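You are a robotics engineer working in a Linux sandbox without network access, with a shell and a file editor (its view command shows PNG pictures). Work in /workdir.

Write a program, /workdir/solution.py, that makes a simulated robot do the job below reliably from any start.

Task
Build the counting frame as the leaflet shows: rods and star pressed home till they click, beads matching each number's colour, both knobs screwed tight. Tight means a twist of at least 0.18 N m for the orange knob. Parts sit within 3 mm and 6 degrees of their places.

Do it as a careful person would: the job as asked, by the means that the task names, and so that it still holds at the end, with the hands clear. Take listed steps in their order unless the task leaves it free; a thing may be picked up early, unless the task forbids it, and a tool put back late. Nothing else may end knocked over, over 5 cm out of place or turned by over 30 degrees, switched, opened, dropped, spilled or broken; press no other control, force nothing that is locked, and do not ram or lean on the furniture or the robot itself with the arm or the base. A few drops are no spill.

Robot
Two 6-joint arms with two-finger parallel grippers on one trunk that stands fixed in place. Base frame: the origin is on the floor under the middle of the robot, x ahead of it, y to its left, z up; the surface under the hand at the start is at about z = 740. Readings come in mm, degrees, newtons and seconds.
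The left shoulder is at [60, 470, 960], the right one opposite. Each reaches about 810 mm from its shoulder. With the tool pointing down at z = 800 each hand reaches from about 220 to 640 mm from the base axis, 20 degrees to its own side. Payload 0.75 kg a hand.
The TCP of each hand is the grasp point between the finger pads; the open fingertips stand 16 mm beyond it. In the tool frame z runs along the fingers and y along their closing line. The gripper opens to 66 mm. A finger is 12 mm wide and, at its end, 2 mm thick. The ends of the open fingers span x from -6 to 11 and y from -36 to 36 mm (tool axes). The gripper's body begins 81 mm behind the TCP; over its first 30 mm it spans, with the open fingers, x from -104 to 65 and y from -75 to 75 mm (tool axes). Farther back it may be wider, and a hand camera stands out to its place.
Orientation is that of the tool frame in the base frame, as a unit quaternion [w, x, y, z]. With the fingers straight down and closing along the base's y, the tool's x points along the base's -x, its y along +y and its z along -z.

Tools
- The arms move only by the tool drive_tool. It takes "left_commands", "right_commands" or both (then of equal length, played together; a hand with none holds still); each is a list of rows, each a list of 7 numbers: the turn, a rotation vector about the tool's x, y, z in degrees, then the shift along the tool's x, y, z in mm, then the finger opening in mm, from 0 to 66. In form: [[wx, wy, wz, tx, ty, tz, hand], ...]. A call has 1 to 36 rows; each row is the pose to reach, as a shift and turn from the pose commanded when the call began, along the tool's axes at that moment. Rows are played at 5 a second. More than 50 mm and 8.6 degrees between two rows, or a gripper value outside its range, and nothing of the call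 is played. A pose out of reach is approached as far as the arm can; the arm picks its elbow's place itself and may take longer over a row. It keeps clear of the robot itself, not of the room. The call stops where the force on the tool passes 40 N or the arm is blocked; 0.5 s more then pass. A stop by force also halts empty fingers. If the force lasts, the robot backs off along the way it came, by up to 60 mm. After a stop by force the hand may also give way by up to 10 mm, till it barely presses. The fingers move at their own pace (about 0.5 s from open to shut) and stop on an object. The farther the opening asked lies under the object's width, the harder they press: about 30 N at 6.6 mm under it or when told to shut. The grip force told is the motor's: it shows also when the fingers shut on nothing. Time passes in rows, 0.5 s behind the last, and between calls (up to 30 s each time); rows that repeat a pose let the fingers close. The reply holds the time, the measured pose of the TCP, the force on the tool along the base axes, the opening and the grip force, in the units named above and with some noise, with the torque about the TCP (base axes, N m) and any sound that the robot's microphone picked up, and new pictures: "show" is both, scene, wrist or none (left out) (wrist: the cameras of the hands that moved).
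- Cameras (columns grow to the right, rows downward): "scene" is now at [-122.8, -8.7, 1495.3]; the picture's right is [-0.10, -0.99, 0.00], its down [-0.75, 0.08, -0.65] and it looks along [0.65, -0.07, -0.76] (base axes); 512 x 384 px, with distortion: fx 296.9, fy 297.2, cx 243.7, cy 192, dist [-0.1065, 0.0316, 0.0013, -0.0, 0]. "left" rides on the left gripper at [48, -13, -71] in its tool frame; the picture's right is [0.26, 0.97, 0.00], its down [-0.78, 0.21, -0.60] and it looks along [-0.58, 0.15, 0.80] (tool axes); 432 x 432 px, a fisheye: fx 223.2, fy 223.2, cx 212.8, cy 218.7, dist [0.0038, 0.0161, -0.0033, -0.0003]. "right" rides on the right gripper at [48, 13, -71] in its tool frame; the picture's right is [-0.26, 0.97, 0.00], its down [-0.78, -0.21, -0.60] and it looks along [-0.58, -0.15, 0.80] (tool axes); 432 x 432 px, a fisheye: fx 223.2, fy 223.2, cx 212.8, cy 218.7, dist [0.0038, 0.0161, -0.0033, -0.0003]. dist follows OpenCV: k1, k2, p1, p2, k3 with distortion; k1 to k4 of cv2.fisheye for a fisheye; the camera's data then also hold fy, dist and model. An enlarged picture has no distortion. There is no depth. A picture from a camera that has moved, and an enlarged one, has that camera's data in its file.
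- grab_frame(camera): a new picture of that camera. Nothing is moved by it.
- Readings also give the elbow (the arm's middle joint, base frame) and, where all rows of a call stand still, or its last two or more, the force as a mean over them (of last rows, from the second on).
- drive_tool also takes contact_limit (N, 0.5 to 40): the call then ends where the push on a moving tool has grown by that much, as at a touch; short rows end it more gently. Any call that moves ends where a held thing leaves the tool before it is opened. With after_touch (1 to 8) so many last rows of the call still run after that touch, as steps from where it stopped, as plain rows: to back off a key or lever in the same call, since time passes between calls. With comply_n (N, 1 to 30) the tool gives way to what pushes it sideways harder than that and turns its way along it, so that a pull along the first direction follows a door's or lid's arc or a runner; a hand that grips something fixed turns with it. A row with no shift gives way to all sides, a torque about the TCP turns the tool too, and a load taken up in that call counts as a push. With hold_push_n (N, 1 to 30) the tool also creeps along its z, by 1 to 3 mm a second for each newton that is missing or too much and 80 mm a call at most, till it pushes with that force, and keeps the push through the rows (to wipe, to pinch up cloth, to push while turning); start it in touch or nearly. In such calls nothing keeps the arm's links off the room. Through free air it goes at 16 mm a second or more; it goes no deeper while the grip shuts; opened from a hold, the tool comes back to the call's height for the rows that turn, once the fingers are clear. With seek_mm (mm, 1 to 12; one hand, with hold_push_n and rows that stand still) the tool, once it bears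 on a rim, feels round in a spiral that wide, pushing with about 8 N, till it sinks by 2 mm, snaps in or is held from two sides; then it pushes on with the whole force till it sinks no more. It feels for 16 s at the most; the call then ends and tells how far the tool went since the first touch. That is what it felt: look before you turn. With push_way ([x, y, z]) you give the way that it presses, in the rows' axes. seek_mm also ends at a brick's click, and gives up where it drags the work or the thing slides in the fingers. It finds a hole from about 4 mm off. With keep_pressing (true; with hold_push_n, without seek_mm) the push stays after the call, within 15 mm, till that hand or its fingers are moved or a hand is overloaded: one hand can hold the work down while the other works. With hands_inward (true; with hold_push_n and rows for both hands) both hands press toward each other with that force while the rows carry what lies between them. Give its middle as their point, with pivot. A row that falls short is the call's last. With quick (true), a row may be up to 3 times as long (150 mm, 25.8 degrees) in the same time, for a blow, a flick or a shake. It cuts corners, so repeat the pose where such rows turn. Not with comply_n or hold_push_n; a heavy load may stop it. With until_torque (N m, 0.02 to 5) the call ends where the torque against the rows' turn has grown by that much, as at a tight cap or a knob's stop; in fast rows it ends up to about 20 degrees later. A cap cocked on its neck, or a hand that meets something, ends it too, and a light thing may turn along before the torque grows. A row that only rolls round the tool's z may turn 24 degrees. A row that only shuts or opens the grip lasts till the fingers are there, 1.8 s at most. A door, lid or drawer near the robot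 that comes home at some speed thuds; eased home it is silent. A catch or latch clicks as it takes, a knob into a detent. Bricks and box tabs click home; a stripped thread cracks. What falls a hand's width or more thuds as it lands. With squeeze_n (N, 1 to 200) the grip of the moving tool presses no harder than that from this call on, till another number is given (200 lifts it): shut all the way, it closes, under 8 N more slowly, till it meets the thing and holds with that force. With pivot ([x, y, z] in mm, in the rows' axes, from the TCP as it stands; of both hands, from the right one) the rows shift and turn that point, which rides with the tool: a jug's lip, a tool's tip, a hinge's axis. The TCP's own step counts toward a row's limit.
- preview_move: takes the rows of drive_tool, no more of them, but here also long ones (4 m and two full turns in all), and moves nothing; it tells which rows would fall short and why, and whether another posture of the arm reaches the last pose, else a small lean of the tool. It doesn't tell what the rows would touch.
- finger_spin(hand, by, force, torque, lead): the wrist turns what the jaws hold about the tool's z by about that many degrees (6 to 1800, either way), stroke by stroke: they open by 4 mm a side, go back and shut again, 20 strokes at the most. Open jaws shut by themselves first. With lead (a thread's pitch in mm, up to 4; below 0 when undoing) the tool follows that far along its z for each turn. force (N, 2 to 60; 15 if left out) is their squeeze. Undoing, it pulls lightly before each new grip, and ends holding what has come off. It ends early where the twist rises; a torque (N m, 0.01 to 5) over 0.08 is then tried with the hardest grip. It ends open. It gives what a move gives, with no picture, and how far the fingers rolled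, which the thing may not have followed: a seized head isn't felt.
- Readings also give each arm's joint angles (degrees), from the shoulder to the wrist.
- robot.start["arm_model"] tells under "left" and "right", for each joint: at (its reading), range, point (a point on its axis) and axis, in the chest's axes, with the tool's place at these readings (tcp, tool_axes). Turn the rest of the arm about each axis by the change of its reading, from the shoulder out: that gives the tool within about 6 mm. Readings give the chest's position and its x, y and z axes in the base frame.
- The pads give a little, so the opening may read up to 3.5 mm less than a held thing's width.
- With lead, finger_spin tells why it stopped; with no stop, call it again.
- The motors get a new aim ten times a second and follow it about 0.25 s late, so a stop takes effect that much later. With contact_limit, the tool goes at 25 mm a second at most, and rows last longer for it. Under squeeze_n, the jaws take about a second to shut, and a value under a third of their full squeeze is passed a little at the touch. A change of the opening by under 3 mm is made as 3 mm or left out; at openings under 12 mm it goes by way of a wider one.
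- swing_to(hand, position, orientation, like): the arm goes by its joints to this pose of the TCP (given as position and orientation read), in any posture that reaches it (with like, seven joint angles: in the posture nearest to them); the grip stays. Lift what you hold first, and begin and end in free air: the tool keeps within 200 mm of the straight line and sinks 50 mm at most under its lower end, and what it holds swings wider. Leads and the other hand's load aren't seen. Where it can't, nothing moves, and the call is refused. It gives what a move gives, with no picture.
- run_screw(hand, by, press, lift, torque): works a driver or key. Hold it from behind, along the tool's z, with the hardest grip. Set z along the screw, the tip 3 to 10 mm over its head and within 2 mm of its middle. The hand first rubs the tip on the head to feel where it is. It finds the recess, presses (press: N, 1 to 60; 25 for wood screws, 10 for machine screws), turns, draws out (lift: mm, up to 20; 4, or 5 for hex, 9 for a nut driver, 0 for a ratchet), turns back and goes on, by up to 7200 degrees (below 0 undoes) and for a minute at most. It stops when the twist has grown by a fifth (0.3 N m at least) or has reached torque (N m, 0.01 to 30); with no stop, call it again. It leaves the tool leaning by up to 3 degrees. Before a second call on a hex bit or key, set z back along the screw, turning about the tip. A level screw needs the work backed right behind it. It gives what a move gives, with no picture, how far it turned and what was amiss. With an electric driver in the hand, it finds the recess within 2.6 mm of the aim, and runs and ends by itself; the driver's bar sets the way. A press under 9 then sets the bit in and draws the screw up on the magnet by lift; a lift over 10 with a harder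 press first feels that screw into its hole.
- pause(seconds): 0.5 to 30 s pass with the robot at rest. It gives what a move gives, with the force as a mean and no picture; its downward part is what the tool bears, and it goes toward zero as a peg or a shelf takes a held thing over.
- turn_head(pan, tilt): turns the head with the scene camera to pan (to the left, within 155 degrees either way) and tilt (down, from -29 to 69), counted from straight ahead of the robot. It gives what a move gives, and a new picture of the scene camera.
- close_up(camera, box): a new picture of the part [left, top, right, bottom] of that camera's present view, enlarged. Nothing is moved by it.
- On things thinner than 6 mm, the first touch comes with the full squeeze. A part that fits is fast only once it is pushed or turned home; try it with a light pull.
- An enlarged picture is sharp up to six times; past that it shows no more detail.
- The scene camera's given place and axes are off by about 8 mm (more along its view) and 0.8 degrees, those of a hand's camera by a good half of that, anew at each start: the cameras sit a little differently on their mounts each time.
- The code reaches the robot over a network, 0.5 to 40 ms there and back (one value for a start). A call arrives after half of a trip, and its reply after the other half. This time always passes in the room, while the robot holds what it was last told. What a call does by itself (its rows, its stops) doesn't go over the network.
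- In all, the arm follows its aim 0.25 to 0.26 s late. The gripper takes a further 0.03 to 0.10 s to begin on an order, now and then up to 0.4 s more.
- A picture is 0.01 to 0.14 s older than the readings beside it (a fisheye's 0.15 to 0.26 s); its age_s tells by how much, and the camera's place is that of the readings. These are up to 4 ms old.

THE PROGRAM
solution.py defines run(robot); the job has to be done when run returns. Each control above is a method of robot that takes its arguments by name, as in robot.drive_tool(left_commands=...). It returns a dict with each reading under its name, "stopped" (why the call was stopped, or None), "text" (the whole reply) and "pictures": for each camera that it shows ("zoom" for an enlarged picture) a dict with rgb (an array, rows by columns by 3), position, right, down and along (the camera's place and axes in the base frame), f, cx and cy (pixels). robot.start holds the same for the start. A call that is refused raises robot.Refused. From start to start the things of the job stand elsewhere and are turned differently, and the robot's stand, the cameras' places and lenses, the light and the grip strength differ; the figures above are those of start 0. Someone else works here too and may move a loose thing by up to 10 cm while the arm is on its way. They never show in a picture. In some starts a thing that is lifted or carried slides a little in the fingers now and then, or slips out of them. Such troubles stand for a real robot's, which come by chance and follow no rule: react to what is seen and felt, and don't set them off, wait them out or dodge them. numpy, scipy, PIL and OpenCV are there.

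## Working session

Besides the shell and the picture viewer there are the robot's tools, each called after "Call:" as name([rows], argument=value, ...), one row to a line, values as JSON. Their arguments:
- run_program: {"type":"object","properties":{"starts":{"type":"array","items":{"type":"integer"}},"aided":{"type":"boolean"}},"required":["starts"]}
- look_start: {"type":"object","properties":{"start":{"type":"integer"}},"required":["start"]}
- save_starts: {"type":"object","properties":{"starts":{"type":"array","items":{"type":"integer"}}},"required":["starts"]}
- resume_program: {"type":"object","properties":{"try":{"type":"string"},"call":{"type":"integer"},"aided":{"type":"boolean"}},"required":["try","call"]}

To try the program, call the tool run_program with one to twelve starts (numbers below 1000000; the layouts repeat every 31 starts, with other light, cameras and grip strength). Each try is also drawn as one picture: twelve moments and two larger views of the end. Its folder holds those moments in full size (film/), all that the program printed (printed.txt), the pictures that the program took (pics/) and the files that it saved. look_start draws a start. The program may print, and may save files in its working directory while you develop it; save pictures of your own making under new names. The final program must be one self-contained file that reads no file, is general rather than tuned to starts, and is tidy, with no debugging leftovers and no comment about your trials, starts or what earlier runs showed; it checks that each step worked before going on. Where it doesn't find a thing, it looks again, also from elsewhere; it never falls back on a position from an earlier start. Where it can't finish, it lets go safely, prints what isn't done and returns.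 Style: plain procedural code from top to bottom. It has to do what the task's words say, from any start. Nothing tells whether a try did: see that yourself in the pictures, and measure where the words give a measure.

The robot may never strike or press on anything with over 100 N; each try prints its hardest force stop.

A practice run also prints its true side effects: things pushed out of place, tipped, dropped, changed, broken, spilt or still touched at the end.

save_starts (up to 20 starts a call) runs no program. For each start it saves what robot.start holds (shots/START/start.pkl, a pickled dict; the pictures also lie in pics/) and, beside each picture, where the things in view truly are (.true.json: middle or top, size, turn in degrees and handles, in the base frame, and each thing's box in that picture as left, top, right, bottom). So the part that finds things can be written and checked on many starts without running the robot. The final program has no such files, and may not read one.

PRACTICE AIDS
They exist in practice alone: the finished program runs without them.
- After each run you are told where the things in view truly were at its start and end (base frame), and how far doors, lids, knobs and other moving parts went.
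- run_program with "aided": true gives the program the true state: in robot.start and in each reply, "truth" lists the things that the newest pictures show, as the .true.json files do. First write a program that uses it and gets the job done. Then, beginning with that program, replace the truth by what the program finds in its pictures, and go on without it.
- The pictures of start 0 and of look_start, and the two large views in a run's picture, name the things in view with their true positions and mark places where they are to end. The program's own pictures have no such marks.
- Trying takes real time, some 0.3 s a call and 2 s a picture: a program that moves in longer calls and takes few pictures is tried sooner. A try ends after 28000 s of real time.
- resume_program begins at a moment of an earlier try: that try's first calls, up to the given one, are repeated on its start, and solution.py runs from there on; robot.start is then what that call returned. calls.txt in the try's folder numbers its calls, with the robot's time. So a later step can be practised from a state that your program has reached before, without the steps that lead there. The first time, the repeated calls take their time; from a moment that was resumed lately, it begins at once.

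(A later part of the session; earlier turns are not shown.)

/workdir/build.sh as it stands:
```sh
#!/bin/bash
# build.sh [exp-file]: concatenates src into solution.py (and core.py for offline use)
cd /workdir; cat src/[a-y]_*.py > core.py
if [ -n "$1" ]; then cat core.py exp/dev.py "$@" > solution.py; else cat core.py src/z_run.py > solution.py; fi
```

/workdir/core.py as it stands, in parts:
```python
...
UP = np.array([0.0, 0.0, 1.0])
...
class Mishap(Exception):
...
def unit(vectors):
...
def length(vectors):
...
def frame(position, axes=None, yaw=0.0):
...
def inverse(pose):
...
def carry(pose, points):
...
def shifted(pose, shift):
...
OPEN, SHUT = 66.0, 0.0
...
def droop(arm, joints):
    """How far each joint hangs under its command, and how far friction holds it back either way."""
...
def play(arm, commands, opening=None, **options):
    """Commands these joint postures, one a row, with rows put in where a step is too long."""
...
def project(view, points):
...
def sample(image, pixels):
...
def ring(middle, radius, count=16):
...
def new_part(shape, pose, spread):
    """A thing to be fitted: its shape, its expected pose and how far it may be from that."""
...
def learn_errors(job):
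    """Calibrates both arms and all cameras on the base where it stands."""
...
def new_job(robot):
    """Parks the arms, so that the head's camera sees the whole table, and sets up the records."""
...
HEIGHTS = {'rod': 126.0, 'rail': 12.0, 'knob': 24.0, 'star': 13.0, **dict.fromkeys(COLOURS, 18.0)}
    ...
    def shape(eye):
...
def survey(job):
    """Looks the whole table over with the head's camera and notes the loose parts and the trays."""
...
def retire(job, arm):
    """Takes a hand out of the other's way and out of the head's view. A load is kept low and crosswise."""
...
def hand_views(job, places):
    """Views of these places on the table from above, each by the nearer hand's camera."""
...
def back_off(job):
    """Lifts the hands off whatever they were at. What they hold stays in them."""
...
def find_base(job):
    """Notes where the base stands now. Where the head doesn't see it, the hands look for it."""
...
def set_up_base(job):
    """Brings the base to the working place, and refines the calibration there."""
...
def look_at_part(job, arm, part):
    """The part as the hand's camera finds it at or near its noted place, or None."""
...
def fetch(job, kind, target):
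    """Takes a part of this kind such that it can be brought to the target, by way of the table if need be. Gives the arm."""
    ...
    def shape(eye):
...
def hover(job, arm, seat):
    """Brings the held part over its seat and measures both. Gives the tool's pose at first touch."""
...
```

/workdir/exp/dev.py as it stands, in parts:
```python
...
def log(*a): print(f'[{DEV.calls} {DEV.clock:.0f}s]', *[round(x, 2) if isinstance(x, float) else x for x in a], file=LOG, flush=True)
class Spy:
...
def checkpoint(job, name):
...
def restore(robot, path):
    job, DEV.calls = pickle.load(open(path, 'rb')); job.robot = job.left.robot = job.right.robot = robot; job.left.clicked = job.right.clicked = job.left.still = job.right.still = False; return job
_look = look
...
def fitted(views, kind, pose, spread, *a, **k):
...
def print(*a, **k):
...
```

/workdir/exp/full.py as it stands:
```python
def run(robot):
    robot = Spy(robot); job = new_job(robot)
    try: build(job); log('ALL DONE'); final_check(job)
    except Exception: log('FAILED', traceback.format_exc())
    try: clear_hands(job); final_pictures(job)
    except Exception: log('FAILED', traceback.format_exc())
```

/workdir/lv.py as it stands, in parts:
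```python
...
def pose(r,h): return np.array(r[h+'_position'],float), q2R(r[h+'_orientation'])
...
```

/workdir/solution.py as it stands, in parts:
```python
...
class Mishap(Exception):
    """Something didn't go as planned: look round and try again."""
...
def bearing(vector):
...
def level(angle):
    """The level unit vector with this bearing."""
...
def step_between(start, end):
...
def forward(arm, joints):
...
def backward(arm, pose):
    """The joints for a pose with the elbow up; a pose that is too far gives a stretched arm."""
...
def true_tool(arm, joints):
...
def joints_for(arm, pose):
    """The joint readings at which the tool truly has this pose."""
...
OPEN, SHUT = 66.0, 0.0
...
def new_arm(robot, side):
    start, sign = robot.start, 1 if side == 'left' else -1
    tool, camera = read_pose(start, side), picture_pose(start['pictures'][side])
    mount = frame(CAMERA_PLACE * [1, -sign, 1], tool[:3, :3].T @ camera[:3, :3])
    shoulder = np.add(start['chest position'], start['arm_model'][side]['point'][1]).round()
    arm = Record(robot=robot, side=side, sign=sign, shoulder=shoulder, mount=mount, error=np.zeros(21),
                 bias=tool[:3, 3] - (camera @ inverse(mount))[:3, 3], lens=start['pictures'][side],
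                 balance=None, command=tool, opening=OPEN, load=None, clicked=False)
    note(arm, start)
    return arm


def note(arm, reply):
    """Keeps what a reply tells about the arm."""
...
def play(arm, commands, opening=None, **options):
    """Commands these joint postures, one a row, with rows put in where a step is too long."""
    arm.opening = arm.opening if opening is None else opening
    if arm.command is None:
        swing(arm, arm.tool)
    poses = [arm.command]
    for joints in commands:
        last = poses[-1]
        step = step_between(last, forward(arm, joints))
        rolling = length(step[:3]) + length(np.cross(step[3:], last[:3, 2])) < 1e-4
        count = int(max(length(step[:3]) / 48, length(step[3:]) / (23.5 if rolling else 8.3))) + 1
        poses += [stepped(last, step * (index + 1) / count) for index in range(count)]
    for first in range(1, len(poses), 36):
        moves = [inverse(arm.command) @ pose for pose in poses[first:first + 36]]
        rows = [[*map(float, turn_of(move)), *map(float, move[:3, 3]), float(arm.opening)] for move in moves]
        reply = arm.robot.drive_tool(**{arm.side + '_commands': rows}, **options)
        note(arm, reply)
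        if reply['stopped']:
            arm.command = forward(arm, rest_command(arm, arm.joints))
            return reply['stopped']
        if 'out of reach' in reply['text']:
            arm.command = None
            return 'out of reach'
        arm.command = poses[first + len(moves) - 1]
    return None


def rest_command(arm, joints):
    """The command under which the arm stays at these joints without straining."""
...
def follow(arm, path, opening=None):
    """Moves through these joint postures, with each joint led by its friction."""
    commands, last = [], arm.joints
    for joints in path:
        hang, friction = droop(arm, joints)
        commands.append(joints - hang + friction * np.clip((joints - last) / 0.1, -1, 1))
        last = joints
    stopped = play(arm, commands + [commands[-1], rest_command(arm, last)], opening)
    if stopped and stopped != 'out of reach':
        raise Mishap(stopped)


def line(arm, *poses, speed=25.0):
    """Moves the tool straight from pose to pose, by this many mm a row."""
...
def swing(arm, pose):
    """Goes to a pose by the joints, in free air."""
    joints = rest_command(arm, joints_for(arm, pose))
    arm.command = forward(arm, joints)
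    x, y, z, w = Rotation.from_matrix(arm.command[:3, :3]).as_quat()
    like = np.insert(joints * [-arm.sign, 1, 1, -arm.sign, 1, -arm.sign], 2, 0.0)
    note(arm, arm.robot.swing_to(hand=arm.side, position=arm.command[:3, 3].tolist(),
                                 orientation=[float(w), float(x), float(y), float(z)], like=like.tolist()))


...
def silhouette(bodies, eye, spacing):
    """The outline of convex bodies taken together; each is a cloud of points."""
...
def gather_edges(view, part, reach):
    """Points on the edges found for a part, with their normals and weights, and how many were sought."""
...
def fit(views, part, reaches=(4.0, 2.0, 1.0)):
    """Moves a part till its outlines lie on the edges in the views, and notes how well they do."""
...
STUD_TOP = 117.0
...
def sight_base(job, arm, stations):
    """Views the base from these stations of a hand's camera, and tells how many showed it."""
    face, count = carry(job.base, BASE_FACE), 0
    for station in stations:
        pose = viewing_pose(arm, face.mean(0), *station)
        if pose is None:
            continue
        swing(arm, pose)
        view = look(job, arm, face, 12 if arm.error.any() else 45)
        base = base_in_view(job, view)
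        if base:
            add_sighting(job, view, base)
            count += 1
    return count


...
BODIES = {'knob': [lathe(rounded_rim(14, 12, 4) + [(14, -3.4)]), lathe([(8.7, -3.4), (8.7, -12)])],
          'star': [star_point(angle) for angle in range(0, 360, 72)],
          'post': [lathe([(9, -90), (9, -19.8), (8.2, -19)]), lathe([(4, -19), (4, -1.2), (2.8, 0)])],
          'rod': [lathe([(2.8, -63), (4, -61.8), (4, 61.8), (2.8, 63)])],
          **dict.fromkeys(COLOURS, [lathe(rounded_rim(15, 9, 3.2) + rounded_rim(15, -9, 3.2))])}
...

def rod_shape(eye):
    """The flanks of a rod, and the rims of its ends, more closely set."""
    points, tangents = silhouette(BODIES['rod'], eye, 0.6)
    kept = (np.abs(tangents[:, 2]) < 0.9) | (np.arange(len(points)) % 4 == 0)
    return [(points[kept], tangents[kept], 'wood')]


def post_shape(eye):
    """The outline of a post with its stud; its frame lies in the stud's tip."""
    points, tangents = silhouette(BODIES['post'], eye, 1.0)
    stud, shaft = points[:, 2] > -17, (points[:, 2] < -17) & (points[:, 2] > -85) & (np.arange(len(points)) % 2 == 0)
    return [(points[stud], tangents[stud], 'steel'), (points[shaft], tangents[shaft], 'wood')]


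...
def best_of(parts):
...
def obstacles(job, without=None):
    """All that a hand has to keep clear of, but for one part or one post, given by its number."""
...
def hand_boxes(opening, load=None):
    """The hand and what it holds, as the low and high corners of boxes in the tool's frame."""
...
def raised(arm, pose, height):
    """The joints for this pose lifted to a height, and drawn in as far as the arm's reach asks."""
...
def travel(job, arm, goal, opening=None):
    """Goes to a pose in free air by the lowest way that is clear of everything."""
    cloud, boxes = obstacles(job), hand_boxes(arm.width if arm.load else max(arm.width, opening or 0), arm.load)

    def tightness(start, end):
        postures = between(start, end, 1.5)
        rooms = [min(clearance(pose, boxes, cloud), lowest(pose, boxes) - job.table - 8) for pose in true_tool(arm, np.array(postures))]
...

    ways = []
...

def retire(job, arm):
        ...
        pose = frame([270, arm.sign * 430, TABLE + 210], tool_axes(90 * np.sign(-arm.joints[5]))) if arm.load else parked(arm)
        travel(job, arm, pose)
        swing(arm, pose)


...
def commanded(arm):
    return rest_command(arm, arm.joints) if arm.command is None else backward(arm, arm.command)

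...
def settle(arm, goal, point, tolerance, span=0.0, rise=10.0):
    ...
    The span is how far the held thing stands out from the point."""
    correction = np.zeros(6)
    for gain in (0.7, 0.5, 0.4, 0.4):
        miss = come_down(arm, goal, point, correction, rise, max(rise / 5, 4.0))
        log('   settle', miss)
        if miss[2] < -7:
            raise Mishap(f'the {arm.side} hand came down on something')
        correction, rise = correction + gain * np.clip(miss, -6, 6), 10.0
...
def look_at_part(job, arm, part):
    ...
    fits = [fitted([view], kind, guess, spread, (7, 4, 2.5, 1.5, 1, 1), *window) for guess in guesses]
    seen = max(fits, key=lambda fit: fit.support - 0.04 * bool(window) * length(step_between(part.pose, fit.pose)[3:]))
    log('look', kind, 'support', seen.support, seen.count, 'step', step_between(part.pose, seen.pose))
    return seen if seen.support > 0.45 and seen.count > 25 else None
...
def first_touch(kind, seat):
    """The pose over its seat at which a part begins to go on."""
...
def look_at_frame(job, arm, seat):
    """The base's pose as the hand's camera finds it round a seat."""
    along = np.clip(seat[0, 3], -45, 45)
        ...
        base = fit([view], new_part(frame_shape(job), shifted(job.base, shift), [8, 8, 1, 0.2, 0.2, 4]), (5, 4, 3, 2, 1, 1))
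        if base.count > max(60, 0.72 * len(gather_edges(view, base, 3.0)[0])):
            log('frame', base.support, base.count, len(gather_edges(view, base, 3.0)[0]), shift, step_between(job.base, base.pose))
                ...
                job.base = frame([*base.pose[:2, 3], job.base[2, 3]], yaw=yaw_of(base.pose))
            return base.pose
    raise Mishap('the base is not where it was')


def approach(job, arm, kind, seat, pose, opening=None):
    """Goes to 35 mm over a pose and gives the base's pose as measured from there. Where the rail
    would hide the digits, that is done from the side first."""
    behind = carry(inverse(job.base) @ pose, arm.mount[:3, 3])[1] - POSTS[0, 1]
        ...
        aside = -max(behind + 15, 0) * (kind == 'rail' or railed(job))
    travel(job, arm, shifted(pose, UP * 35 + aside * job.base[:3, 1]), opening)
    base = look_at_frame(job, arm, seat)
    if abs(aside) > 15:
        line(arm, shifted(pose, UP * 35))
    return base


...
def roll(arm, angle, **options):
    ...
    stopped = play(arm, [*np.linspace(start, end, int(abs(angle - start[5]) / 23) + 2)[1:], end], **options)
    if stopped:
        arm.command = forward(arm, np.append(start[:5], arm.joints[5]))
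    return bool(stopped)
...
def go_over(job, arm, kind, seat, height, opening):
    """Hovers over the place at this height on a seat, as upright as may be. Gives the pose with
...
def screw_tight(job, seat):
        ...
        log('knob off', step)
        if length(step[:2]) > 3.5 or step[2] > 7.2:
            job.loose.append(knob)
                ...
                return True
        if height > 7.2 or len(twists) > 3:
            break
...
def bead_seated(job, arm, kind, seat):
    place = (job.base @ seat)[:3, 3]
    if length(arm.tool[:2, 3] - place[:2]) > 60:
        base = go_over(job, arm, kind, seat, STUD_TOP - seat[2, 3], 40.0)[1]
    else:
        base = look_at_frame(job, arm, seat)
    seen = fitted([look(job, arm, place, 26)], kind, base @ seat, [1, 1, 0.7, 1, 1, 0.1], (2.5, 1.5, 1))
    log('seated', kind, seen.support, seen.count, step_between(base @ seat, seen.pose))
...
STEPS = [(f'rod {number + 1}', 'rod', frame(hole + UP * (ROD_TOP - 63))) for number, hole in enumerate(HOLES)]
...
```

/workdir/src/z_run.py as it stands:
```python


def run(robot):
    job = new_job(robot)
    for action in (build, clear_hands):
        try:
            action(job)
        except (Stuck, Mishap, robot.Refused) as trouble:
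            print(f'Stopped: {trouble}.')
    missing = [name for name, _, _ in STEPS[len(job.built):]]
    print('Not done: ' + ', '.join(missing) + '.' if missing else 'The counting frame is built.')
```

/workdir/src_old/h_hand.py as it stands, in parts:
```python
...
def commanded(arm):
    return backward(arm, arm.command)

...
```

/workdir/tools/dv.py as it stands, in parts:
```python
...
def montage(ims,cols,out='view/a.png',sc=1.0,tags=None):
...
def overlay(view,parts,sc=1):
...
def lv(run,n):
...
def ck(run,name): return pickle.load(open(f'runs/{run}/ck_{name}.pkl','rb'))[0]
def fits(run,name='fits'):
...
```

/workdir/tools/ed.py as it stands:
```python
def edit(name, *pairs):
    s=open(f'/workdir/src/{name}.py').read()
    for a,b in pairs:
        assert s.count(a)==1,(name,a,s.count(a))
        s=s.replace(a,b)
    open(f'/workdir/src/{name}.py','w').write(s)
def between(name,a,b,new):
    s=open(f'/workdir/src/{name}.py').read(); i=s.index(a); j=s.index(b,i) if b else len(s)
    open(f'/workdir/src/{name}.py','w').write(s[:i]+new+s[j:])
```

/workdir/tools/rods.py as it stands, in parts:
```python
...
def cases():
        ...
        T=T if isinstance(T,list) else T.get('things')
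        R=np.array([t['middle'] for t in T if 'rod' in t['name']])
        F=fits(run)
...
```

```bash
cd /workdir; sed -i "s/t\['middle'\]/t['centre']/" tools/rods.py; python3 tools/rods.py
```

```text
032_start0 143 guess [-5.51 -2.8  -0.03] err [-6.65 -4.18  0.27] 0.95
032_start0 161 guess [-5.55 -3.34 -0.02] err [-5.66 -4.39 -0.18] 0.96
032_start0 177 guess [-5.33 -4.14 -0.03] err [-5.95 -5.2  -0.34] 0.96
032_start0 209 guess [-5.26 -3.68  0.02] err [-5.7  -4.57 -0.31] 1.0
032_start16 157 guess [1.02 1.53 0.23] err [ 2.85  1.21 -0.6 ] 0.98
032_start16 192 guess [1.01 1.44 0.17] err [ 3.06  0.95 -1.08] 1.0
032_start3 119 guess [8.46 3.38 1.16] err [8.46 3.4  2.27] 0.96
032_start3 154 guess [8.97 3.68 1.19] err [8.03 3.67 2.82] 0.98
032_start3 176 guess [8.59 2.9  1.17] err [8.38 3.51 2.84] 0.93
032_start3 213 guess [9.25 4.68 1.23] err [8.25 3.76 3.09] 0.98
032_start7 130 guess [ -0.48 -14.56   0.48] err [  2.97 -18.77   1.62] 0.92
032_start7 149 guess [  5.4  -19.03   0.54] err [  3.97 -19.01  -0.37] 0.96
032_start7 185 guess [  5.32 -20.08   0.52] err [  3.92 -20.02  -0.64] 1.0
032_start7 206 guess [ 55.72 -20.63   0.54] err [ 53.61 -20.39   0.76] 0.97
037_start1 301 guess [ 2.25 -4.58  0.21] err [ 3.68 -4.39  1.83] 0.97
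037_start1 322 guess [ 2.   -4.21  0.22] err [ 3.22 -4.07  1.99] 0.95
037_start1 343 guess [ 1.51 -3.46  0.23] err [-0.41 -3.31 -2.44] 0.91
037_start1 365 guess [ 1.63 -3.69  0.25] err [ 3.06 -3.07  1.8 ] 1.0
037_start10 159 guess [-2.59 -3.62  0.32] err [-1.86 -2.67  1.16] 1.0
037_start10 199 guess [-2.97 -3.18  0.37] err [-2.   -2.3   1.01] 0.95
037_start11 149 guess [-1.8  -5.11 -0.75] err [-5.13 -3.77 -3.52] 0.92
037_start11 170 guess [ 5.41 -5.64 -0.78] err [ 5.93 -5.32 -0.67] 0.96
037_start11 206 guess [-4.67 -1.27 -0.83] err [-3.03 -2.84 -2.13] 0.88
037_start11 229 guess [-5.69 -2.71 -0.82] err [-4.48 -3.78 -3.03] 0.94
037_start11 247 guess [ 7.12 -3.34 -0.83] err [ 9.02 -4.55 -1.77] 0.93
037_start2 162 guess [ 0.31 -2.96 -0.12] err [ 1.92 -2.63 -2.4 ] 0.95
037_start2 201 guess [ 0.58 -3.36 -0.13] err [ 0.2  -3.3   0.12] 0.96
037_start2 222 guess [ 0.7  -3.76 -0.11] err [ 0.35 -3.61 -0.08] 0.93
037_start2 241 guess [ 0.69 -4.   -0.08] err [ 0.62 -3.67 -0.89] 0.98
037_start5 159 guess [-11.42  -3.28   0.43] err [-7.59 -3.96  1.11] 1.0
037_start5 211 guess [-7.88 -8.24  0.49] err [-7.99 -6.57  1.82] 1.0
037_start5 251 guess [-7.71 -6.49  0.41] err [-7.94 -4.66  1.63] 0.96
037_start5 271 guess [-7.76 -7.59  0.42] err [-8.53 -5.68  2.01] 0.98
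037_start6 149 guess [ 0.01 -7.08  1.16] err [-2.66 -4.82  2.61] 0.93
037_start6 170 guess [-0.1  -6.41  1.15] err [-1.84 -4.25  2.63] 1.0
037_start6 192 guess [ 0.04 -7.61  1.2 ] err [-2.19 -5.48  2.46] 0.98
037_start6 211 guess [-0.04 -8.19  1.17] err [-2.53 -6.27  2.25] 0.9
037_start9 158 guess [-6.36 -0.64  0.39] err [-3.16  0.98 -0.64] 0.89
037_start9 194 guess [-6.45 -0.93  0.42] err [-9.16  0.86 -1.5 ] 0.85
037_start9 216 guess [2.29 2.54 0.44] err [4.29 3.64 2.44] 1.0
037_start9 252 guess [-6.27 -1.03  0.4 ] err [-6.66  0.45 -1.92] 0.97
50 median [-0.74 -3.31  0.46] rms [8.97 6.52 1.72]
```

```bash
cd /workdir; cat > tools/rods2.py <<'E'
import sys; sys.path.insert(0,'/workdir/tools')
from rods import *
old=core.rod_shape
def new(eye):
    points, tangents = ring(UP * 61.8, 4.0, 36)
    near = np.sum(unit(points * [1, 1, 0]) * unit(eye - points), 1) > 0.15
    return old(eye) + [(points[near], tangents[near], 'wood')]
ims=[];tags=[]
for run,n,g,t in cases():
    v=lv(run,n); core.look=lambda *a: v; core.log=lambda *a: None; S=[]
    for f in (old,new):
        core.rod_shape=f; S.append(core.look_at_part(None,None,Record(kind='rod',pose=g)))
    d=length(carry(S[0].pose,UP*48)[:2]-carry(S[1].pose,UP*48)[:2])
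    if d>0.8 or S[1].support<0.85 or (run,n) in (('037_start11',149),('037_start9',194)):
        c=project(v,carry(S[1].pose,UP*58)).astype(int)
        for s,f in zip(S,(old,new)):
            core.rod_shape=f; im=np.pad(overlay(v,[new_part(f,s.pose,[1]*6)]),((80,80),(80,80),(0,0)))
            ims.append(im[c[1]:c[1]+160,c[0]+20:c[0]+140]); tags.append(f'{run[9:]} {n} {s.support:.2f}')
print(len(ims)//2); montage(ims[:40],10,tags=tags)
E
python3 tools/rods2.py
```

```text
8
```

View /workdir/view/a.png

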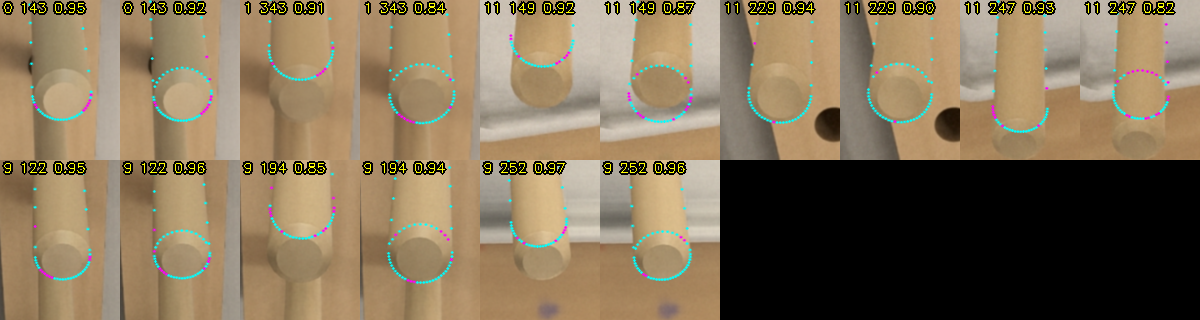

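```bash
cd /workdir; cat > tools/rods2.py <<'E'
import sys; sys.path.insert(0,'/workdir/tools')
from rods import *
old=core.rod_shape
def new(eye):
    points, tangents = ring(UP * 61.8, 4.0, 28)
    near = np.sum(unit(points * [1, 1, 0]) * unit(eye - points), 1) > 0.15
    return old(eye) + [(points[near], tangents[near], 'wood'), (*ring(UP * 63, 2.8, 24), 'wood')]
def contrast(view, part):
    outl = part.shape(carry(inverse(part.pose @ frame(UP*60)), view.pose[:3, 3]))
    P = part.pose @ frame(UP*60)
    points, tangents = carry(P, np.vstack([o[0] for o in outl])), np.vstack([o[1] for o in outl]) @ P[:3, :3].T
    normals = unit(np.cross(points - view.pose[:3, 3], tangents))
    one, other = (sample(view.image, project(view, points[None] + way * normals)) for way in (-0.4, 0.4))
    return np.minimum(length(one - other), 20).mean()
ims=[];tags=[]
for run,n,g,t in cases():
    v=lv(run,n); core.look=lambda *a: v; core.log=lambda *a: None
    core.rod_shape=old; o=core.look_at_part(None,None,Record(kind='rod',pose=g))
    core.rod_shape=new
    away=unit((g[:3,3]-v.pose[:3,3])*[1,1,0])
    G=[shifted(g,a*away+b*np.cross(UP,away)) for a in (-9,-6,-3,0,3,6,9) for b in (-4,4)]
    Fs=[core.fitted([v],'rod',x,[6, 6, 2.5, 0.7, 0.7, 0.1],(5, 3, 1.5, 1, 1),60.0,(-25,70)) for x in G]
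    C=np.array([contrast(v,f) for f in Fs]); s=Fs[C.argmax()]
    far=[c for c,f in zip(C,Fs) if length(carry(f.pose,UP*63)-carry(s.pose,UP*63))>2.5]
    d=length(carry(o.pose,UP*48)[:2]-carry(s.pose,UP*48)[:2])
    c=project(v,carry(s.pose,UP*60)).astype(int)
    im=np.pad(overlay(v,[new_part(new,s.pose,[1]*6)]),((80,80),(80,80),(0,0)))
    ims.append(im[c[1]+20:c[1]+140,c[0]+30:c[0]+130]); tags.append(f'{d:.0f} {C.max():.0f}/{max(far,default=0):.0f} {s.support:.1f}')
montage(ims,13,tags=tags)
E
python3 tools/rods2.py
```

```text
(no output)
```

View /workdir/view/a.png

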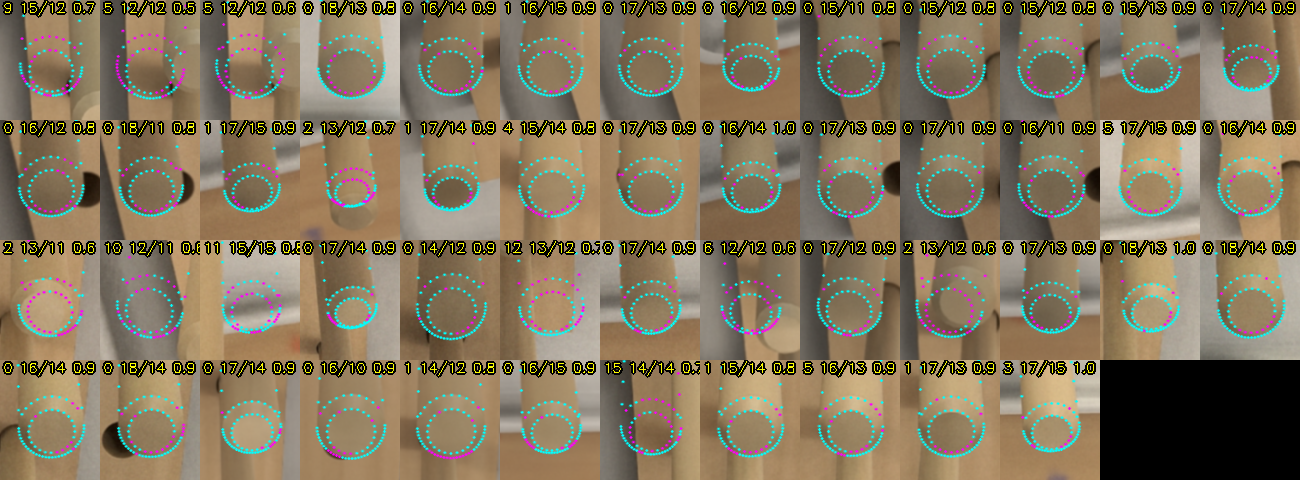

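```bash
cd /workdir; python3 - <<'E'
s=open('tools/rods2.py').read()
a=s.index("    G=["); b=s.index("    d=length")
s=s[:a]+'''    o2=core.look_at_part(None,None,Record(kind='rod',pose=g))
    Fs=[o2]+[core.fitted([v],'rod',shifted(frame(o2.pose[:3,3]*[1,1,0]+UP*g[2,3]),a*away),[3, 3, 2.5, 0.7, 0.7, 0.1],(2, 1.5, 1, 1),60.0,(-25,70)) for a in np.arange(-10,10.1,2.5)]
    C=np.array([100*f.support+contrast(v,f) for f in Fs]); s=Fs[np.argmax([f.support for f in Fs])]; C=np.array([100*f.support for f in Fs])
    far=[c for c,f in zip(C,Fs) if length(project(v,carry(f.pose,UP*63))-project(v,carry(s.pose,UP*63)))>12]
'''+s[b:]
s=s.replace("{s.support:.1f}","")
open('tools/rods2.py','w').write(s)
E
python3 tools/rods2.py
```

```text
(no output)
```

View /workdir/view/a.png

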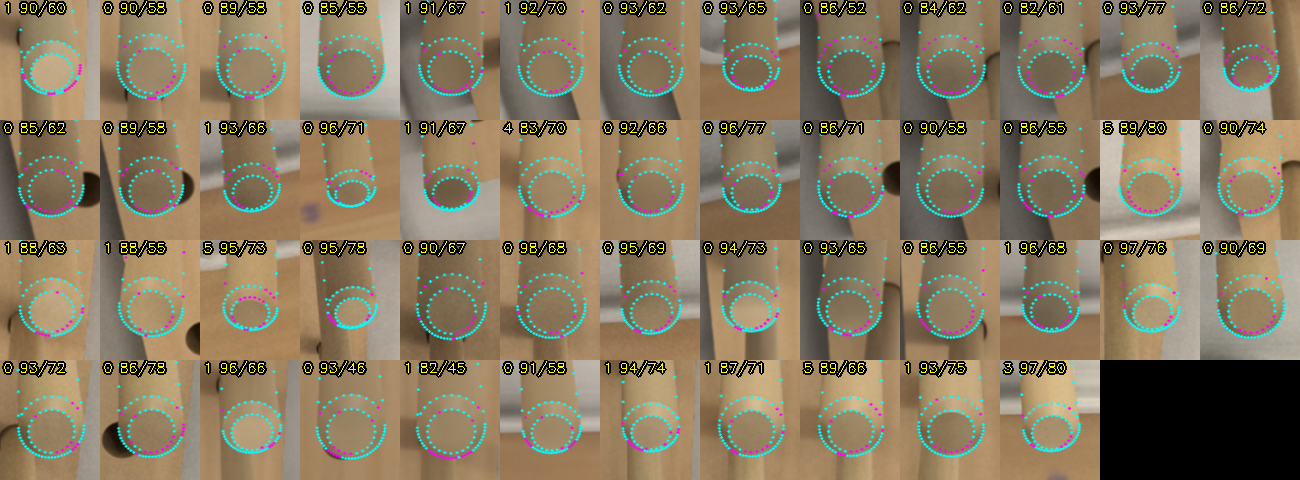

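```bash
cd /workdir; python3 - <<'E'
import sys; sys.path.insert(0,'tools')
from ed import *
between('f_parts','def rod_shape','def post_shape','''def rod_shape(eye):
    """The flanks of a rod and, more closely set, the rims of its ends. From near by, the end's bevel shows too."""
    points, tangents = silhouette(BODIES['rod'], eye, 0.6)
    kept = (np.abs(tangents[:, 2]) < 0.9) | (np.arange(len(points)) % 4 == 0)
    outlines = [(points[kept], tangents[kept], 'wood')]
    if eye[2] > 80 and length(eye) < 400:
        points, tangents = ring(UP * 61.8, 4.0, 28)
        near = np.sum(unit(points * [1, 1, 0]) * unit(eye - points), 1) > 0.15
        outlines += [(points[near], tangents[near], 'wood'), (*ring(UP * 63, 2.8, 24), 'wood')]
    return outlines


''')
edit('j_pick',("""    seen = max(fits, key=lambda fit: fit.support - 0.04 * bool(window) * length(step_between(part.pose, fit.pose)[3:]))
""","""    if window:
        middle = np.append(best_of(fits).pose[:2, 3], part.pose[2, 3])
        away = level(bearing(middle - view.pose[:3, 3]))
        fits += [fitted([view], kind, frame(middle + slide * away), spread, (2, 1.5, 1, 1), *window) for slide in np.linspace(-10, 10, 9)]
    seen = best_of(fits)
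"""))
# resync after stops
edit('b_motion',("balance=None, command=tool, opening=OPEN, load=None, clicked=False)","balance=None, command=tool, adrift=False, opening=OPEN, load=None, clicked=False)"),
("""        if reply['stopped']:
            arm.command = forward(arm, rest_command(arm, arm.joints))
            return reply['stopped']
        if 'out of reach' in reply['text']:
            arm.command = None
            return 'out of reach'
""","""        if reply['stopped'] or 'out of reach' in reply['text']:
            arm.command, arm.adrift = forward(arm, rest_command(arm, arm.joints)), True
            return reply['stopped']
"""),
("""    if arm.command is None:
        swing(arm, arm.tool)
    poses""","    poses"),
("""    if stopped and stopped != 'out of reach':
""","""    if stopped:
"""),
('''    """Goes to a pose by the joints, in free air."""
    joints = rest_command(arm, joints_for(arm, pose))
    arm.command = forward(arm, joints)
    x, y, z, w = Rotation.from_matrix(arm.command[:3, :3]).as_quat()
    like = np.insert(joints * [-arm.sign, 1, 1, -arm.sign, 1, -arm.sign], 2, 0.0)
    note(arm, arm.robot.swing_to(hand=arm.side, position=arm.command[:3, 3].tolist(),
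                                 orientation=[float(w), float(x), float(y), float(z)], like=like.tolist()))
''','''    """Goes to a pose by the joints, in free air, and tells whether it could. After this the
    commanded pose is known exactly, which it is not once a move has been stopped."""
    joints = rest_command(arm, joints_for(arm, pose))
    command = forward(arm, joints)
    x, y, z, w = Rotation.from_matrix(command[:3, :3]).as_quat()
    like = np.insert(joints * [-arm.sign, 1, 1, -arm.sign, 1, -arm.sign], 2, 0.0)
    try:
        reply = arm.robot.swing_to(hand=arm.side, position=command[:3, 3].tolist(),
                                   orientation=[float(w), float(x), float(y), float(z)], like=like.tolist())
    except arm.robot.Refused:
        return False
    note(arm, reply)
    arm.command, arm.adrift = command, bool(reply['stopped'])
    return not arm.adrift
'''))
edit('h_hand',("""    cloud, boxes = obstacles(job), hand_boxes(arm.width if""","""    if arm.adrift:
        swing(arm, arm.tool)
    cloud, boxes = obstacles(job), hand_boxes(arm.width if"""),
("""        travel(job, arm, pose)
        swing(arm, pose)
""","""        travel(job, arm, pose)
        swing(arm, pose)
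"""),
("return rest_command(arm, arm.joints) if arm.command is None else backward(arm, arm.command)","return backward(arm, arm.command)"),
("""    correction = np.zeros(6)
    for gain in""","""    correction, short = np.zeros(6), 0
    for gain in"""),
("""        if miss[2] < -7:
""","""        short += miss[2] < -7
        if short == 2 or miss[2] < -16:
"""))
edit('e_calibration',("""        if pose is None:
            continue
        swing(arm, pose)
""","""        if pose is None or not swing(arm, pose):
            continue
"""))
edit('l_fasten',("if height > 7.2 or len","if height > 9.5 or len"),("or step[2] > 7.2:","or step[2] > 9.5:"),
("""    if length(arm.tool[:2, 3] - place[:2]) > 60:
        base = go_over(job, arm, kind, seat, STUD_TOP - seat[2, 3], 40.0)[1]
    else:
        base = look_at_frame(job, arm, seat)
""","""    base = look_at_frame(job, arm, seat) if length(arm.tool[:2, 3] - place[:2]) < 60 else None
    if base is None:
        base = go_over(job, arm, kind, seat, STUD_TOP - seat[2, 3], 40.0)[1]
"""))
edit('k_place',("finds it round a seat.","finds it round a seat, or None."),("max(60, 0.72","max(45, 0.72"),
("""            return base.pose
    raise Mishap('the base is not where it was')
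""","""            return base.pose
    return None
"""),
("""    travel(job, arm, shifted(pose, UP * 35 + aside * job.base[:3, 1]), opening)
    base = look_at_frame(job, arm, seat)
    if abs(aside) > 15:
        line(arm, shifted(pose, UP * 35))
    return base
""","""    for vantage in ([0, aside, 35], [0, min(aside, 0) - 40, 60], [-0.5 * seat[0, 3], min(aside, 0) - 60, 80]):
        place = shifted(pose, job.base[:3, :3] @ vantage)
        travel(job, arm, true_tool(arm, raised(arm, shifted(place, -UP), place[2, 3])), opening)
        base = look_at_frame(job, arm, seat)
        if base is not None:
            if length(np.subtract(vantage, UP * 35)) > 15:
                line(arm, shifted(pose, UP * 35))
            return base
    raise Mishap('the base is not where it was')
"""),
("""Where the rail
    would hide the digits, that is done from the side first.""","""Where the hand or
    the rail hides the digits, that is done from the side first."""))
E
sed -i 's/job.left.clicked = job.right.clicked = job.left.still/job.left.adrift = job.right.adrift = True; job.left.clicked = job.right.clicked = job.left.still/' exp/dev.py
./build.sh exp/full.py; python3 tools/lint.py solution.py | tail -3; grep -n "command is None\|out of reach" src/*.py; grep -l "out of reach" runs/03*/log.txt; grep -h "out of reach" runs/03*/log.txt | head -3
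cat > tools/frames.py <<'E'
import sys; sys.path.insert(0,'/workdir/tools')
from dv import *
import re,glob,core
core.log=lambda *a: None; core.DEV=Record(frame=lambda v,b: last.append((b.count,len(gather_edges(v,b,3.0)[0]))))
D=[];last=[]
for d in sorted(glob.glob('runs/037_start*')):
    run=d[5:]; F={f[0]:f[1] for f in fits(run,'frames')}; job=None
    for l in open(d+'/log.txt'):
        m=re.match(r'\[(\d+) \d+s\] (CHECKPOINT (\S+)|frame|MISHAP the base is not)',l)
        if not m: continue
        if m[3]: job=ck(run,m[3]); name=m[3]; continue
        n=int(m[1]); v=lv(run,n); job.base=v.base; core.look=lambda *a: v
        P=core.look_at_frame(job,None,STEPS[len(job.built)][2] if len(job.built)<18 else STEPS[-1][2])
        seat=first_touch(*STEPS[len(job.built)][1:])
        if P is None: print(run,n,name,'FAIL', n in F)
        elif n in F:
            e=(P@seat-F[n]@seat)[:3,3]; D.append(e)
            if length(e[:2])>0.9: print(run,n,name,e,last[-1])
        else: print(run,n,name,'now ok',step_between(v.base,P),last[-1])
print(len(D),np.sqrt(np.mean(np.square(D),0)), np.quantile([a/b for a,b in last],[0,.02,.1,.5]))
E
python3 tools/frames.py
```

```text
undefined []
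unused ['_', 'balls_of', 'restore', 'star_point', 'stroke_outline', 'time']
dups {'look', 'fitted'}
src/b_motion.py:65:        if reply['stopped'] or 'out of reach' in reply['text']:
037_start11 329 blue_bead_2 [-1.56 -0.33 -0.62] (271, 283)
037_start11 452 green_bead_1 FAIL False
037_start11 506 green_bead_3 now ok [-0.53  0.8  -0.85 -0.03 -0.44 -0.1 ] (98, 133)
037_start11 703 knob_2 now ok [-3.13 -0.76 -0.39  0.    0.01 -1.54] (55, 55)
037_start11 724 knob_2 now ok [ 0.37  1.63 -0.24  0.01  0.01 -0.13] (55, 56)
037_start11 745 knob_2 now ok [ 0.04  1.6  -0.33  0.01  0.01 -0.12] (56, 58)
037_start11 766 knob_2 now ok [-0.27  1.45 -0.31  0.01  0.01 -0.25] (55, 55)
037_start11 787 knob_2 now ok [ 0.07  1.34 -0.43  0.01  0.01 -0.24] (56, 58)
037_start11 808 knob_2 now ok [ 0.02  1.51 -0.52  0.01  0.01 -0.21] (58, 61)
037_start11 829 knob_2 now ok [-0.04  1.78 -0.47  0.01  0.01 -0.16] (57, 59)
037_start11 850 knob_2 now ok [ 0.04  1.35 -0.46  0.01  0.01 -0.2 ] (58, 60)
037_start6 332 red_bead_2 [-0.57  0.76  0.22] (226, 228)
037_start6 383 green_bead_2 [-0.9   1.17  0.64] (261, 282)
037_start6 400 green_bead_2 [-0.56  1.03  1.  ] (267, 290)
037_start6 439 green_bead_3 [-0.4   0.94  0.8 ] (268, 290)
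037_start6 495 the_top_rail [ 0.78  0.45 -0.08] (259, 275)
266 [0.17 0.16 0.14] [0.73 0.85 0.92 0.98]
```

```bash
cd /workdir; python3 - <<'E'
import re,glob,numpy as np
for f in sorted(glob.glob('runs/03[257]_start*/log.txt')):
    out=[]
    for l in open(f):
        m=re.match(r'\[(\d+) \d+s\] load (\w+) support (\S+) (\d+) (\d+) step \[(.*?)\]',l)
        if m:
            s=np.array(m[6].split(),float)
            if np.abs(s[:3]).max()>2.5 or np.abs(s[3:]).max()>4.5: out.append(f"{m[1]} {m[2]} {m[3]} {s.round(1).tolist()}")
    print(f[5:-8],*out,sep='\n    ')
E
```

```text
032_start0
    432 green 0.75 [0.3, -0.3, 3.5, 0.3, 2.1, -0.0]
032_start16
032_start3
032_start7
035_start14
035_start16
    155 rail 0.78 [1.0, 0.1, 3.6, 0.2, 0.4, 0.4]
035_start3
    129 rail 0.85 [-0.2, -0.9, 3.0, -0.0, -0.3, 0.7]
035_start8
    417 star 0.79 [-0.2, 1.1, -0.9, 2.4, -0.3, 4.6]
037_start1
    388 rod 1.0 [8.8, 0.1, -1.1, 0.2, 10.4, -0.0]
    916 star 0.81 [-0.1, 0.6, -0.4, 1.8, -0.2, 6.7]
037_start10
    223 rod 1.0 [12.9, -0.0, -1.6, 0.4, 15.2, -0.1]
037_start11
    214 rod 0.93 [-4.1, 0.3, -0.1, 0.4, -4.4, 0.0]
    236 rod 0.98 [-5.0, 0.2, -0.0, 0.6, -5.2, 0.0]
037_start2
037_start4
037_start5
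    166 rod 0.96 [-3.3, 0.1, 0.7, 0.3, -3.8, -0.0]
    761 star 0.91 [-2.5, -0.0, -0.5, 0.8, -1.2, 4.7]
037_start6
    786 star 0.89 [1.5, -0.2, -2.0, -0.3, -0.3, -6.2]
037_start9
    226 rod 0.96 [2.8, -0.2, 5.8, -0.4, 2.5, 0.0]
    259 rod 0.93 [-1.8, 0.2, -5.6, 0.3, -1.6, -0.1]
    720 star 0.83 [-0.7, -0.4, -0.6, -0.2, 0.0, -4.8]
```

```bash
cd /workdir; cat > exp/drop.py <<'E'


# fault injection: opens the fingers somewhere along a loaded travel
DROP = Record(armed=False, rng=None, plan={}, count={})
_follow, _travel = follow, travel
def travel(job, arm, goal, opening=None):
    if DROP.rng is None: DROP.rng = np.random.default_rng(int(abs(job.robot.start['left_position'][0] * 1000)))
    if arm.load and length(goal[:2, 3] - arm.tool[:2, 3]) > 120:
        k = arm.load.kind; DROP.count[k] = DROP.count.get(k, 0) + 1
        DROP.armed = DROP.count[k] in DROP.plan.get(k, ())
    _travel(job, arm, goal, opening); DROP.armed = False
def follow(arm, path, opening=None):
    if DROP.armed and len(path) > 4:
        DROP.armed = False
        cut = int(np.clip(DROP.rng.uniform(0.1, 1.05) * len(path), 1, len(path) - 1)); last = arm.joints; cs = []
        for joints in path:
            hang, friction = droop(arm, joints); cs.append(joints - hang + friction * np.clip((joints - last) / 0.1, -1, 1)); last = joints
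        play(arm, cs[:cut]); log('INJECTED DROP', arm.load.kind, (arm.tool @ arm.load.grip)[:3, 3])
        play(arm, [cs[cut - 1]] * 3, arm.width + 12); play(arm, [cs[cut - 1]] * 3, SHUT)
        raise Mishap('the held thing left the tool')
    _follow(arm, path, opening)
E
cat > exp/e16.py <<'E'
def run(robot):
    robot = Spy(robot); job = new_job(robot)
    DROP.plan = {k: range(99) for k in HEIGHTS}
    learn_errors(job); survey(job); set_up_base(job); survey(job); checkpoint(job, 'before')
    for i in (0, 1, 2, 3, 4, 5, 7, 8, 10, 11, 15, 17, 14):
        name, kind, seat = STEPS[i]
        try:
            arm = fetch(job, kind, job.base @ first_touch(kind, seat)); hover(job, arm, seat)
        except (Mishap, Stuck) as m:
            log('MISHAP', m); back_off(job)
        if i in (3, 11, 14):
            find_base(job); keep = job.loose; survey(job); checkpoint(job, f'after{i}'); job.loose = keep
    for view in hand_views(job, [(x, side * y) for side in (1, -1) for x, y in ((230, 110), (420, 60), (280, 330))]): pass
    retire(job, job.left); retire(job, job.right)
E
./build.sh exp/drop.py exp/e16.py
```

```text
(no output)
```

Call:
run_program(starts=[2,3,4,7,10])

```text
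start 2: the program ran to its end; ended at 543 s after 371 calls; force stops 0; side effects: none; picture: runs/038_start2/film.png
truly, at the start (base frame, mm): counting frame base middle [495.0, 56.0, 813.0], turned -30.0 degrees; purple bead middle [574.0, 326.0, 754.0], turned -94.0 degrees; blue bead middle [447.0, 401.0, 754.0], turned -94.0 degrees; blue bead middle [642.0, 354.0, 754.0], turned -94.0 degrees; red bead middle [510.0, 364.0, 754.0], turned -94.0 degrees; red bead middle [637.0, 289.0, 754.0], turned -94.0 degrees; red bead middle [515.0, 430.0, 754.0], turned -94.0 degrees; green bead middle [442.0, 336.0, 754.0], turned -94.0 degrees; green bead middle [647.0, 420.0, 754.0], turned -94.0 degrees; green bead middle [506.0, 298.0, 754.0], turned -94.0 degrees; green bead middle [574.0, 418.0, 754.0], turned -78.0 degrees; top rail middle [548.0, -223.0, 763.0], turned 2.0 degrees; bead rod middle [479.0, -374.0, 812.0], turned -88.0 degrees; bead rod middle [529.0, -372.0, 812.0], turned -88.0 degrees; bead rod middle [579.0, -370.0, 812.0], turned -88.0 degrees; bead rod middle [629.0, -368.0, 812.0], turned -88.0 degrees
truly, at the end (base frame, mm):

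start 3: the program ran to its end; ended at 475 s after 318 calls; force stops 0; side effects: none; picture: runs/038_start3/film.png
truly, at the start (base frame, mm): counting frame base middle [517.0, -68.0, 813.0], turned 145.0 degrees; purple bead middle [580.0, 236.0, 754.0], turned 95.0 degrees; blue bead middle [461.0, 293.0, 754.0], turned -90.0 degrees; blue bead middle [659.0, 260.0, 754.0], turned -90.0 degrees; red bead middle [508.0, 254.0, 754.0], turned 74.0 degrees; red bead middle [659.0, 194.0, 754.0], turned -90.0 degrees; red bead middle [527.0, 326.0, 754.0], turned -90.0 degrees; green bead middle [461.0, 227.0, 754.0], turned -90.0 degrees; green bead middle [659.0, 326.0, 754.0], turned -90.0 degrees; green bead middle [527.0, 194.0, 754.0], turned -90.0 degrees; green bead middle [593.0, 293.0, 754.0], turned -90.0 degrees; top rail middle [560.0, -330.0, 763.0], turned 0.0 degrees; bead rod middle [485.0, -478.0, 812.0], turned -90.0 degrees; bead rod middle [535.0, -478.0, 812.0], turned -90.0 degrees; bead rod middle [585.0, -478.0, 812.0], turned -90.0 degrees; bead rod middle [635.0, -478.0, 812.0], turned -90.0 degrees
truly, at the end (base frame, mm): counting frame base middle [264.0, -2.0, 813.0], turned 92.0 degrees; purple bead middle [578.0, 185.0, 754.0], turned 94.0 degrees; blue bead middle [436.0, 174.0, 754.0], turned -6.0 degrees; blue bead middle [659.0, 260.0, 754.0], turned -90.0 degrees; red bead middle [503.0, 177.0, 754.0], turned 135.0 degrees; red bead middle [659.0, 194.0, 754.0], turned -90.0 degrees; red bead middle [351.0, 84.0, 755.0], turned 85.0 degrees; green bead middle [461.0, 227.0, 754.0], turned -90.0 degrees; green bead middle [659.0, 326.0, 754.0], turned -90.0 degrees; green bead middle [529.0,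 194.0, 754.0], turned -88.0 degrees; green bead middle [593.0, 293.0, 754.0], turned -90.0 degrees; top rail middle [361.0, -67.0, 754.0], turned 81.0 degrees; bead rod middle [390.0, -229.0, 744.0], turned -70.0 degrees; bead rod middle [501.0, -137.0, 744.0], turned -58.0 degrees; bead rod middle [402.0, -175.0, 744.0], turned -57.0 degrees; bead rod middle [273.0, 106.0, 774.0], turned -157.0 degrees

start 4: the program ran to its end; ended at 499 s after 332 calls; force stops 0; side effects: none; picture: runs/038_start4/film.png
truly, at the start (base frame, mm): counting frame base middle [497.0, 54.0, 813.0], turned -24.0 degrees; purple bead middle [566.0, 341.0, 754.0], turned 166.0 degrees; blue bead middle [442.0, 389.0, 754.0], turned -91.0 degrees; blue bead middle [640.0, 352.0, 754.0], turned -91.0 degrees; red bead middle [508.0, 355.0, 754.0], turned -91.0 degrees; red bead middle [638.0, 286.0, 754.0], turned -91.0 degrees; red bead middle [509.0, 421.0, 754.0], turned -91.0 degrees; green bead middle [441.0, 323.0, 754.0], turned -91.0 degrees; green bead middle [641.0, 418.0, 754.0], turned -91.0 degrees; green bead middle [506.0, 289.0, 754.0], turned -91.0 degrees; green bead middle [574.0, 387.0, 754.0], turned -91.0 degrees; top rail middle [560.0, -230.0, 763.0], turned 0.0 degrees; bead rod middle [485.0, -378.0, 812.0], turned -90.0 degrees; bead rod middle [535.0, -378.0, 812.0], turned -90.0 degrees; bead rod middle [585.0, -378.0, 812.0], turned -90.0 degrees; bead rod middle [635.0, -378.0, 812.0], turned -90.0 degrees
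truly, at the end (base frame, mm):

start 7: the program ran to its end; ended at 517 s after 348 calls; force stops 0; side effects: none; picture: runs/038_start7/film.png
truly, at the start (base frame, mm): counting frame base middle [554.0, -99.0, 813.0], turned -83.0 degrees; purple bead middle [593.0, 227.0, 754.0], turned -90.0 degrees; blue bead middle [461.0, 293.0, 754.0], turned -90.0 degrees; blue bead middle [659.0, 260.0, 754.0], turned -90.0 degrees; red bead middle [520.0, 240.0, 754.0], turned -12.0 degrees; red bead middle [659.0, 194.0, 754.0], turned -90.0 degrees; red bead middle [527.0, 326.0, 754.0], turned -90.0 degrees; green bead middle [461.0, 227.0, 754.0], turned -90.0 degrees; green bead middle [659.0, 326.0, 754.0], turned -90.0 degrees; green bead middle [527.0, 194.0, 754.0], turned -90.0 degrees; green bead middle [587.0, 306.0, 754.0], turned -100.0 degrees; top rail middle [561.0, -339.0, 763.0], turned -3.0 degrees; bead rod middle [479.0, -483.0, 812.0], turned -93.0 degrees; bead rod middle [529.0, -486.0, 812.0], turned -93.0 degrees; bead rod middle [579.0, -488.0, 812.0], turned -93.0 degrees; orange knob middle [468.0, -409.0, 757.0], turned -93.0 degrees
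truly, at the end (base frame, mm): counting frame base middle [276.0, 1.0, 813.0], turned -86.0 degrees; purple bead middle [695.0, 77.0, 755.0], turned -9.0 degrees; blue bead middle [603.0, -281.0, 755.0], turned -74.0 degrees; blue bead middle [659.0, 260.0, 754.0], turned -90.0 degrees; red bead middle [319.0, -3.0, 779.0], turned -36.0 degrees; red bead middle [659.0, 194.0, 754.0], turned -90.0 degrees; red bead middle [488.0, 182.0, 754.0], turned -94.0 degrees; green bead middle [448.0, 178.0, 754.0], turned -98.0 degrees; green bead middle [659.0, 326.0, 754.0], turned -90.0 degrees; green bead middle [454.0, 36.0, 749.0], turned -111.0 degrees; green bead middle [587.0, 306.0, 754.0], turned -100.0 degrees; top rail middle [485.0, -126.0, 750.0], turned 51.0 degrees; bead rod middle [377.0, -278.0, 744.0], turned -53.0 degrees; bead rod middle [476.0, -404.0, 749.0], turned -61.0 degrees; bead rod middle [403.0, -60.0, 754.0], turned 20.0 degrees; bead rod middle [696.0, -272.0, 744.0], turned -141.0 degrees

start 10: the program ran to its end; ended at 471 s after 329 calls; force stops 0; side effects: none; picture: runs/038_start10/film.png
truly, at the start (base frame, mm): counting frame base middle [527.0, -12.0, 813.0], turned -89.0 degrees; purple bead middle [566.0, 298.0, 754.0], turned -92.0 degrees; blue bead middle [436.0, 368.0, 754.0], turned -92.0 degrees; blue bead middle [633.0, 328.0, 754.0], turned -92.0 degrees; red bead middle [501.0, 333.0, 754.0], turned -92.0 degrees; red bead middle [631.0, 263.0, 754.0], turned -92.0 degrees; red bead middle [503.0, 399.0, 754.0], turned -92.0 degrees; green bead middle [434.0, 302.0, 754.0], turned -92.0 degrees; green bead middle [635.0, 394.0, 754.0], turned -92.0 degrees; green bead middle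 [499.0, 267.0, 754.0], turned -92.0 degrees; green bead middle [568.0, 364.0, 754.0], turned -92.0 degrees; top rail middle [560.0, -280.0, 763.0], turned 0.0 degrees; bead rod middle [485.0, -428.0, 812.0], turned -90.0 degrees; bead rod middle [535.0, -428.0, 812.0], turned -90.0 degrees; bead rod middle [585.0, -428.0, 812.0], turned -90.0 degrees; bead rod middle [635.0, -428.0, 812.0], turned -90.0 degrees
truly, at the end (base frame, mm): counting frame base middle [287.0, -9.0, 813.0], turned -85.0 degrees; purple bead middle [384.0, 91.0, 755.0], turned -165.0 degrees; blue bead middle [327.0, 35.0, 779.0], turned -134.0 degrees; blue bead middle [633.0, 329.0, 754.0], turned -92.0 degrees; red bead middle [452.0, 392.0, 754.0], turned -85.0 degrees; red bead middle [631.0, 263.0, 754.0], turned -92.0 degrees; red bead middle [503.0, 399.0, 754.0], turned -92.0 degrees; green bead middle [434.0, 302.0, 754.0], turned -92.0 degrees; green bead middle [539.0, 339.0, 760.0], turned 40.0 degrees; green bead middle [499.0, 267.0, 754.0], turned -92.0 degrees; green bead middle [563.0, 277.0, 754.0], turned -115.0 degrees; top rail middle [361.0, -38.0, 780.0], turned 80.0 degrees; bead rod middle [485.0, -428.0, 812.0], turned -90.0 degrees; bead rod middle [535.0, -428.0, 812.0], turned -90.0 degrees; bead rod middle [585.0, -428.0, 812.0], turned -90.0 degrees; bead rod middle [618.0, -190.0, 753.0], turned 154.0 degrees
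```

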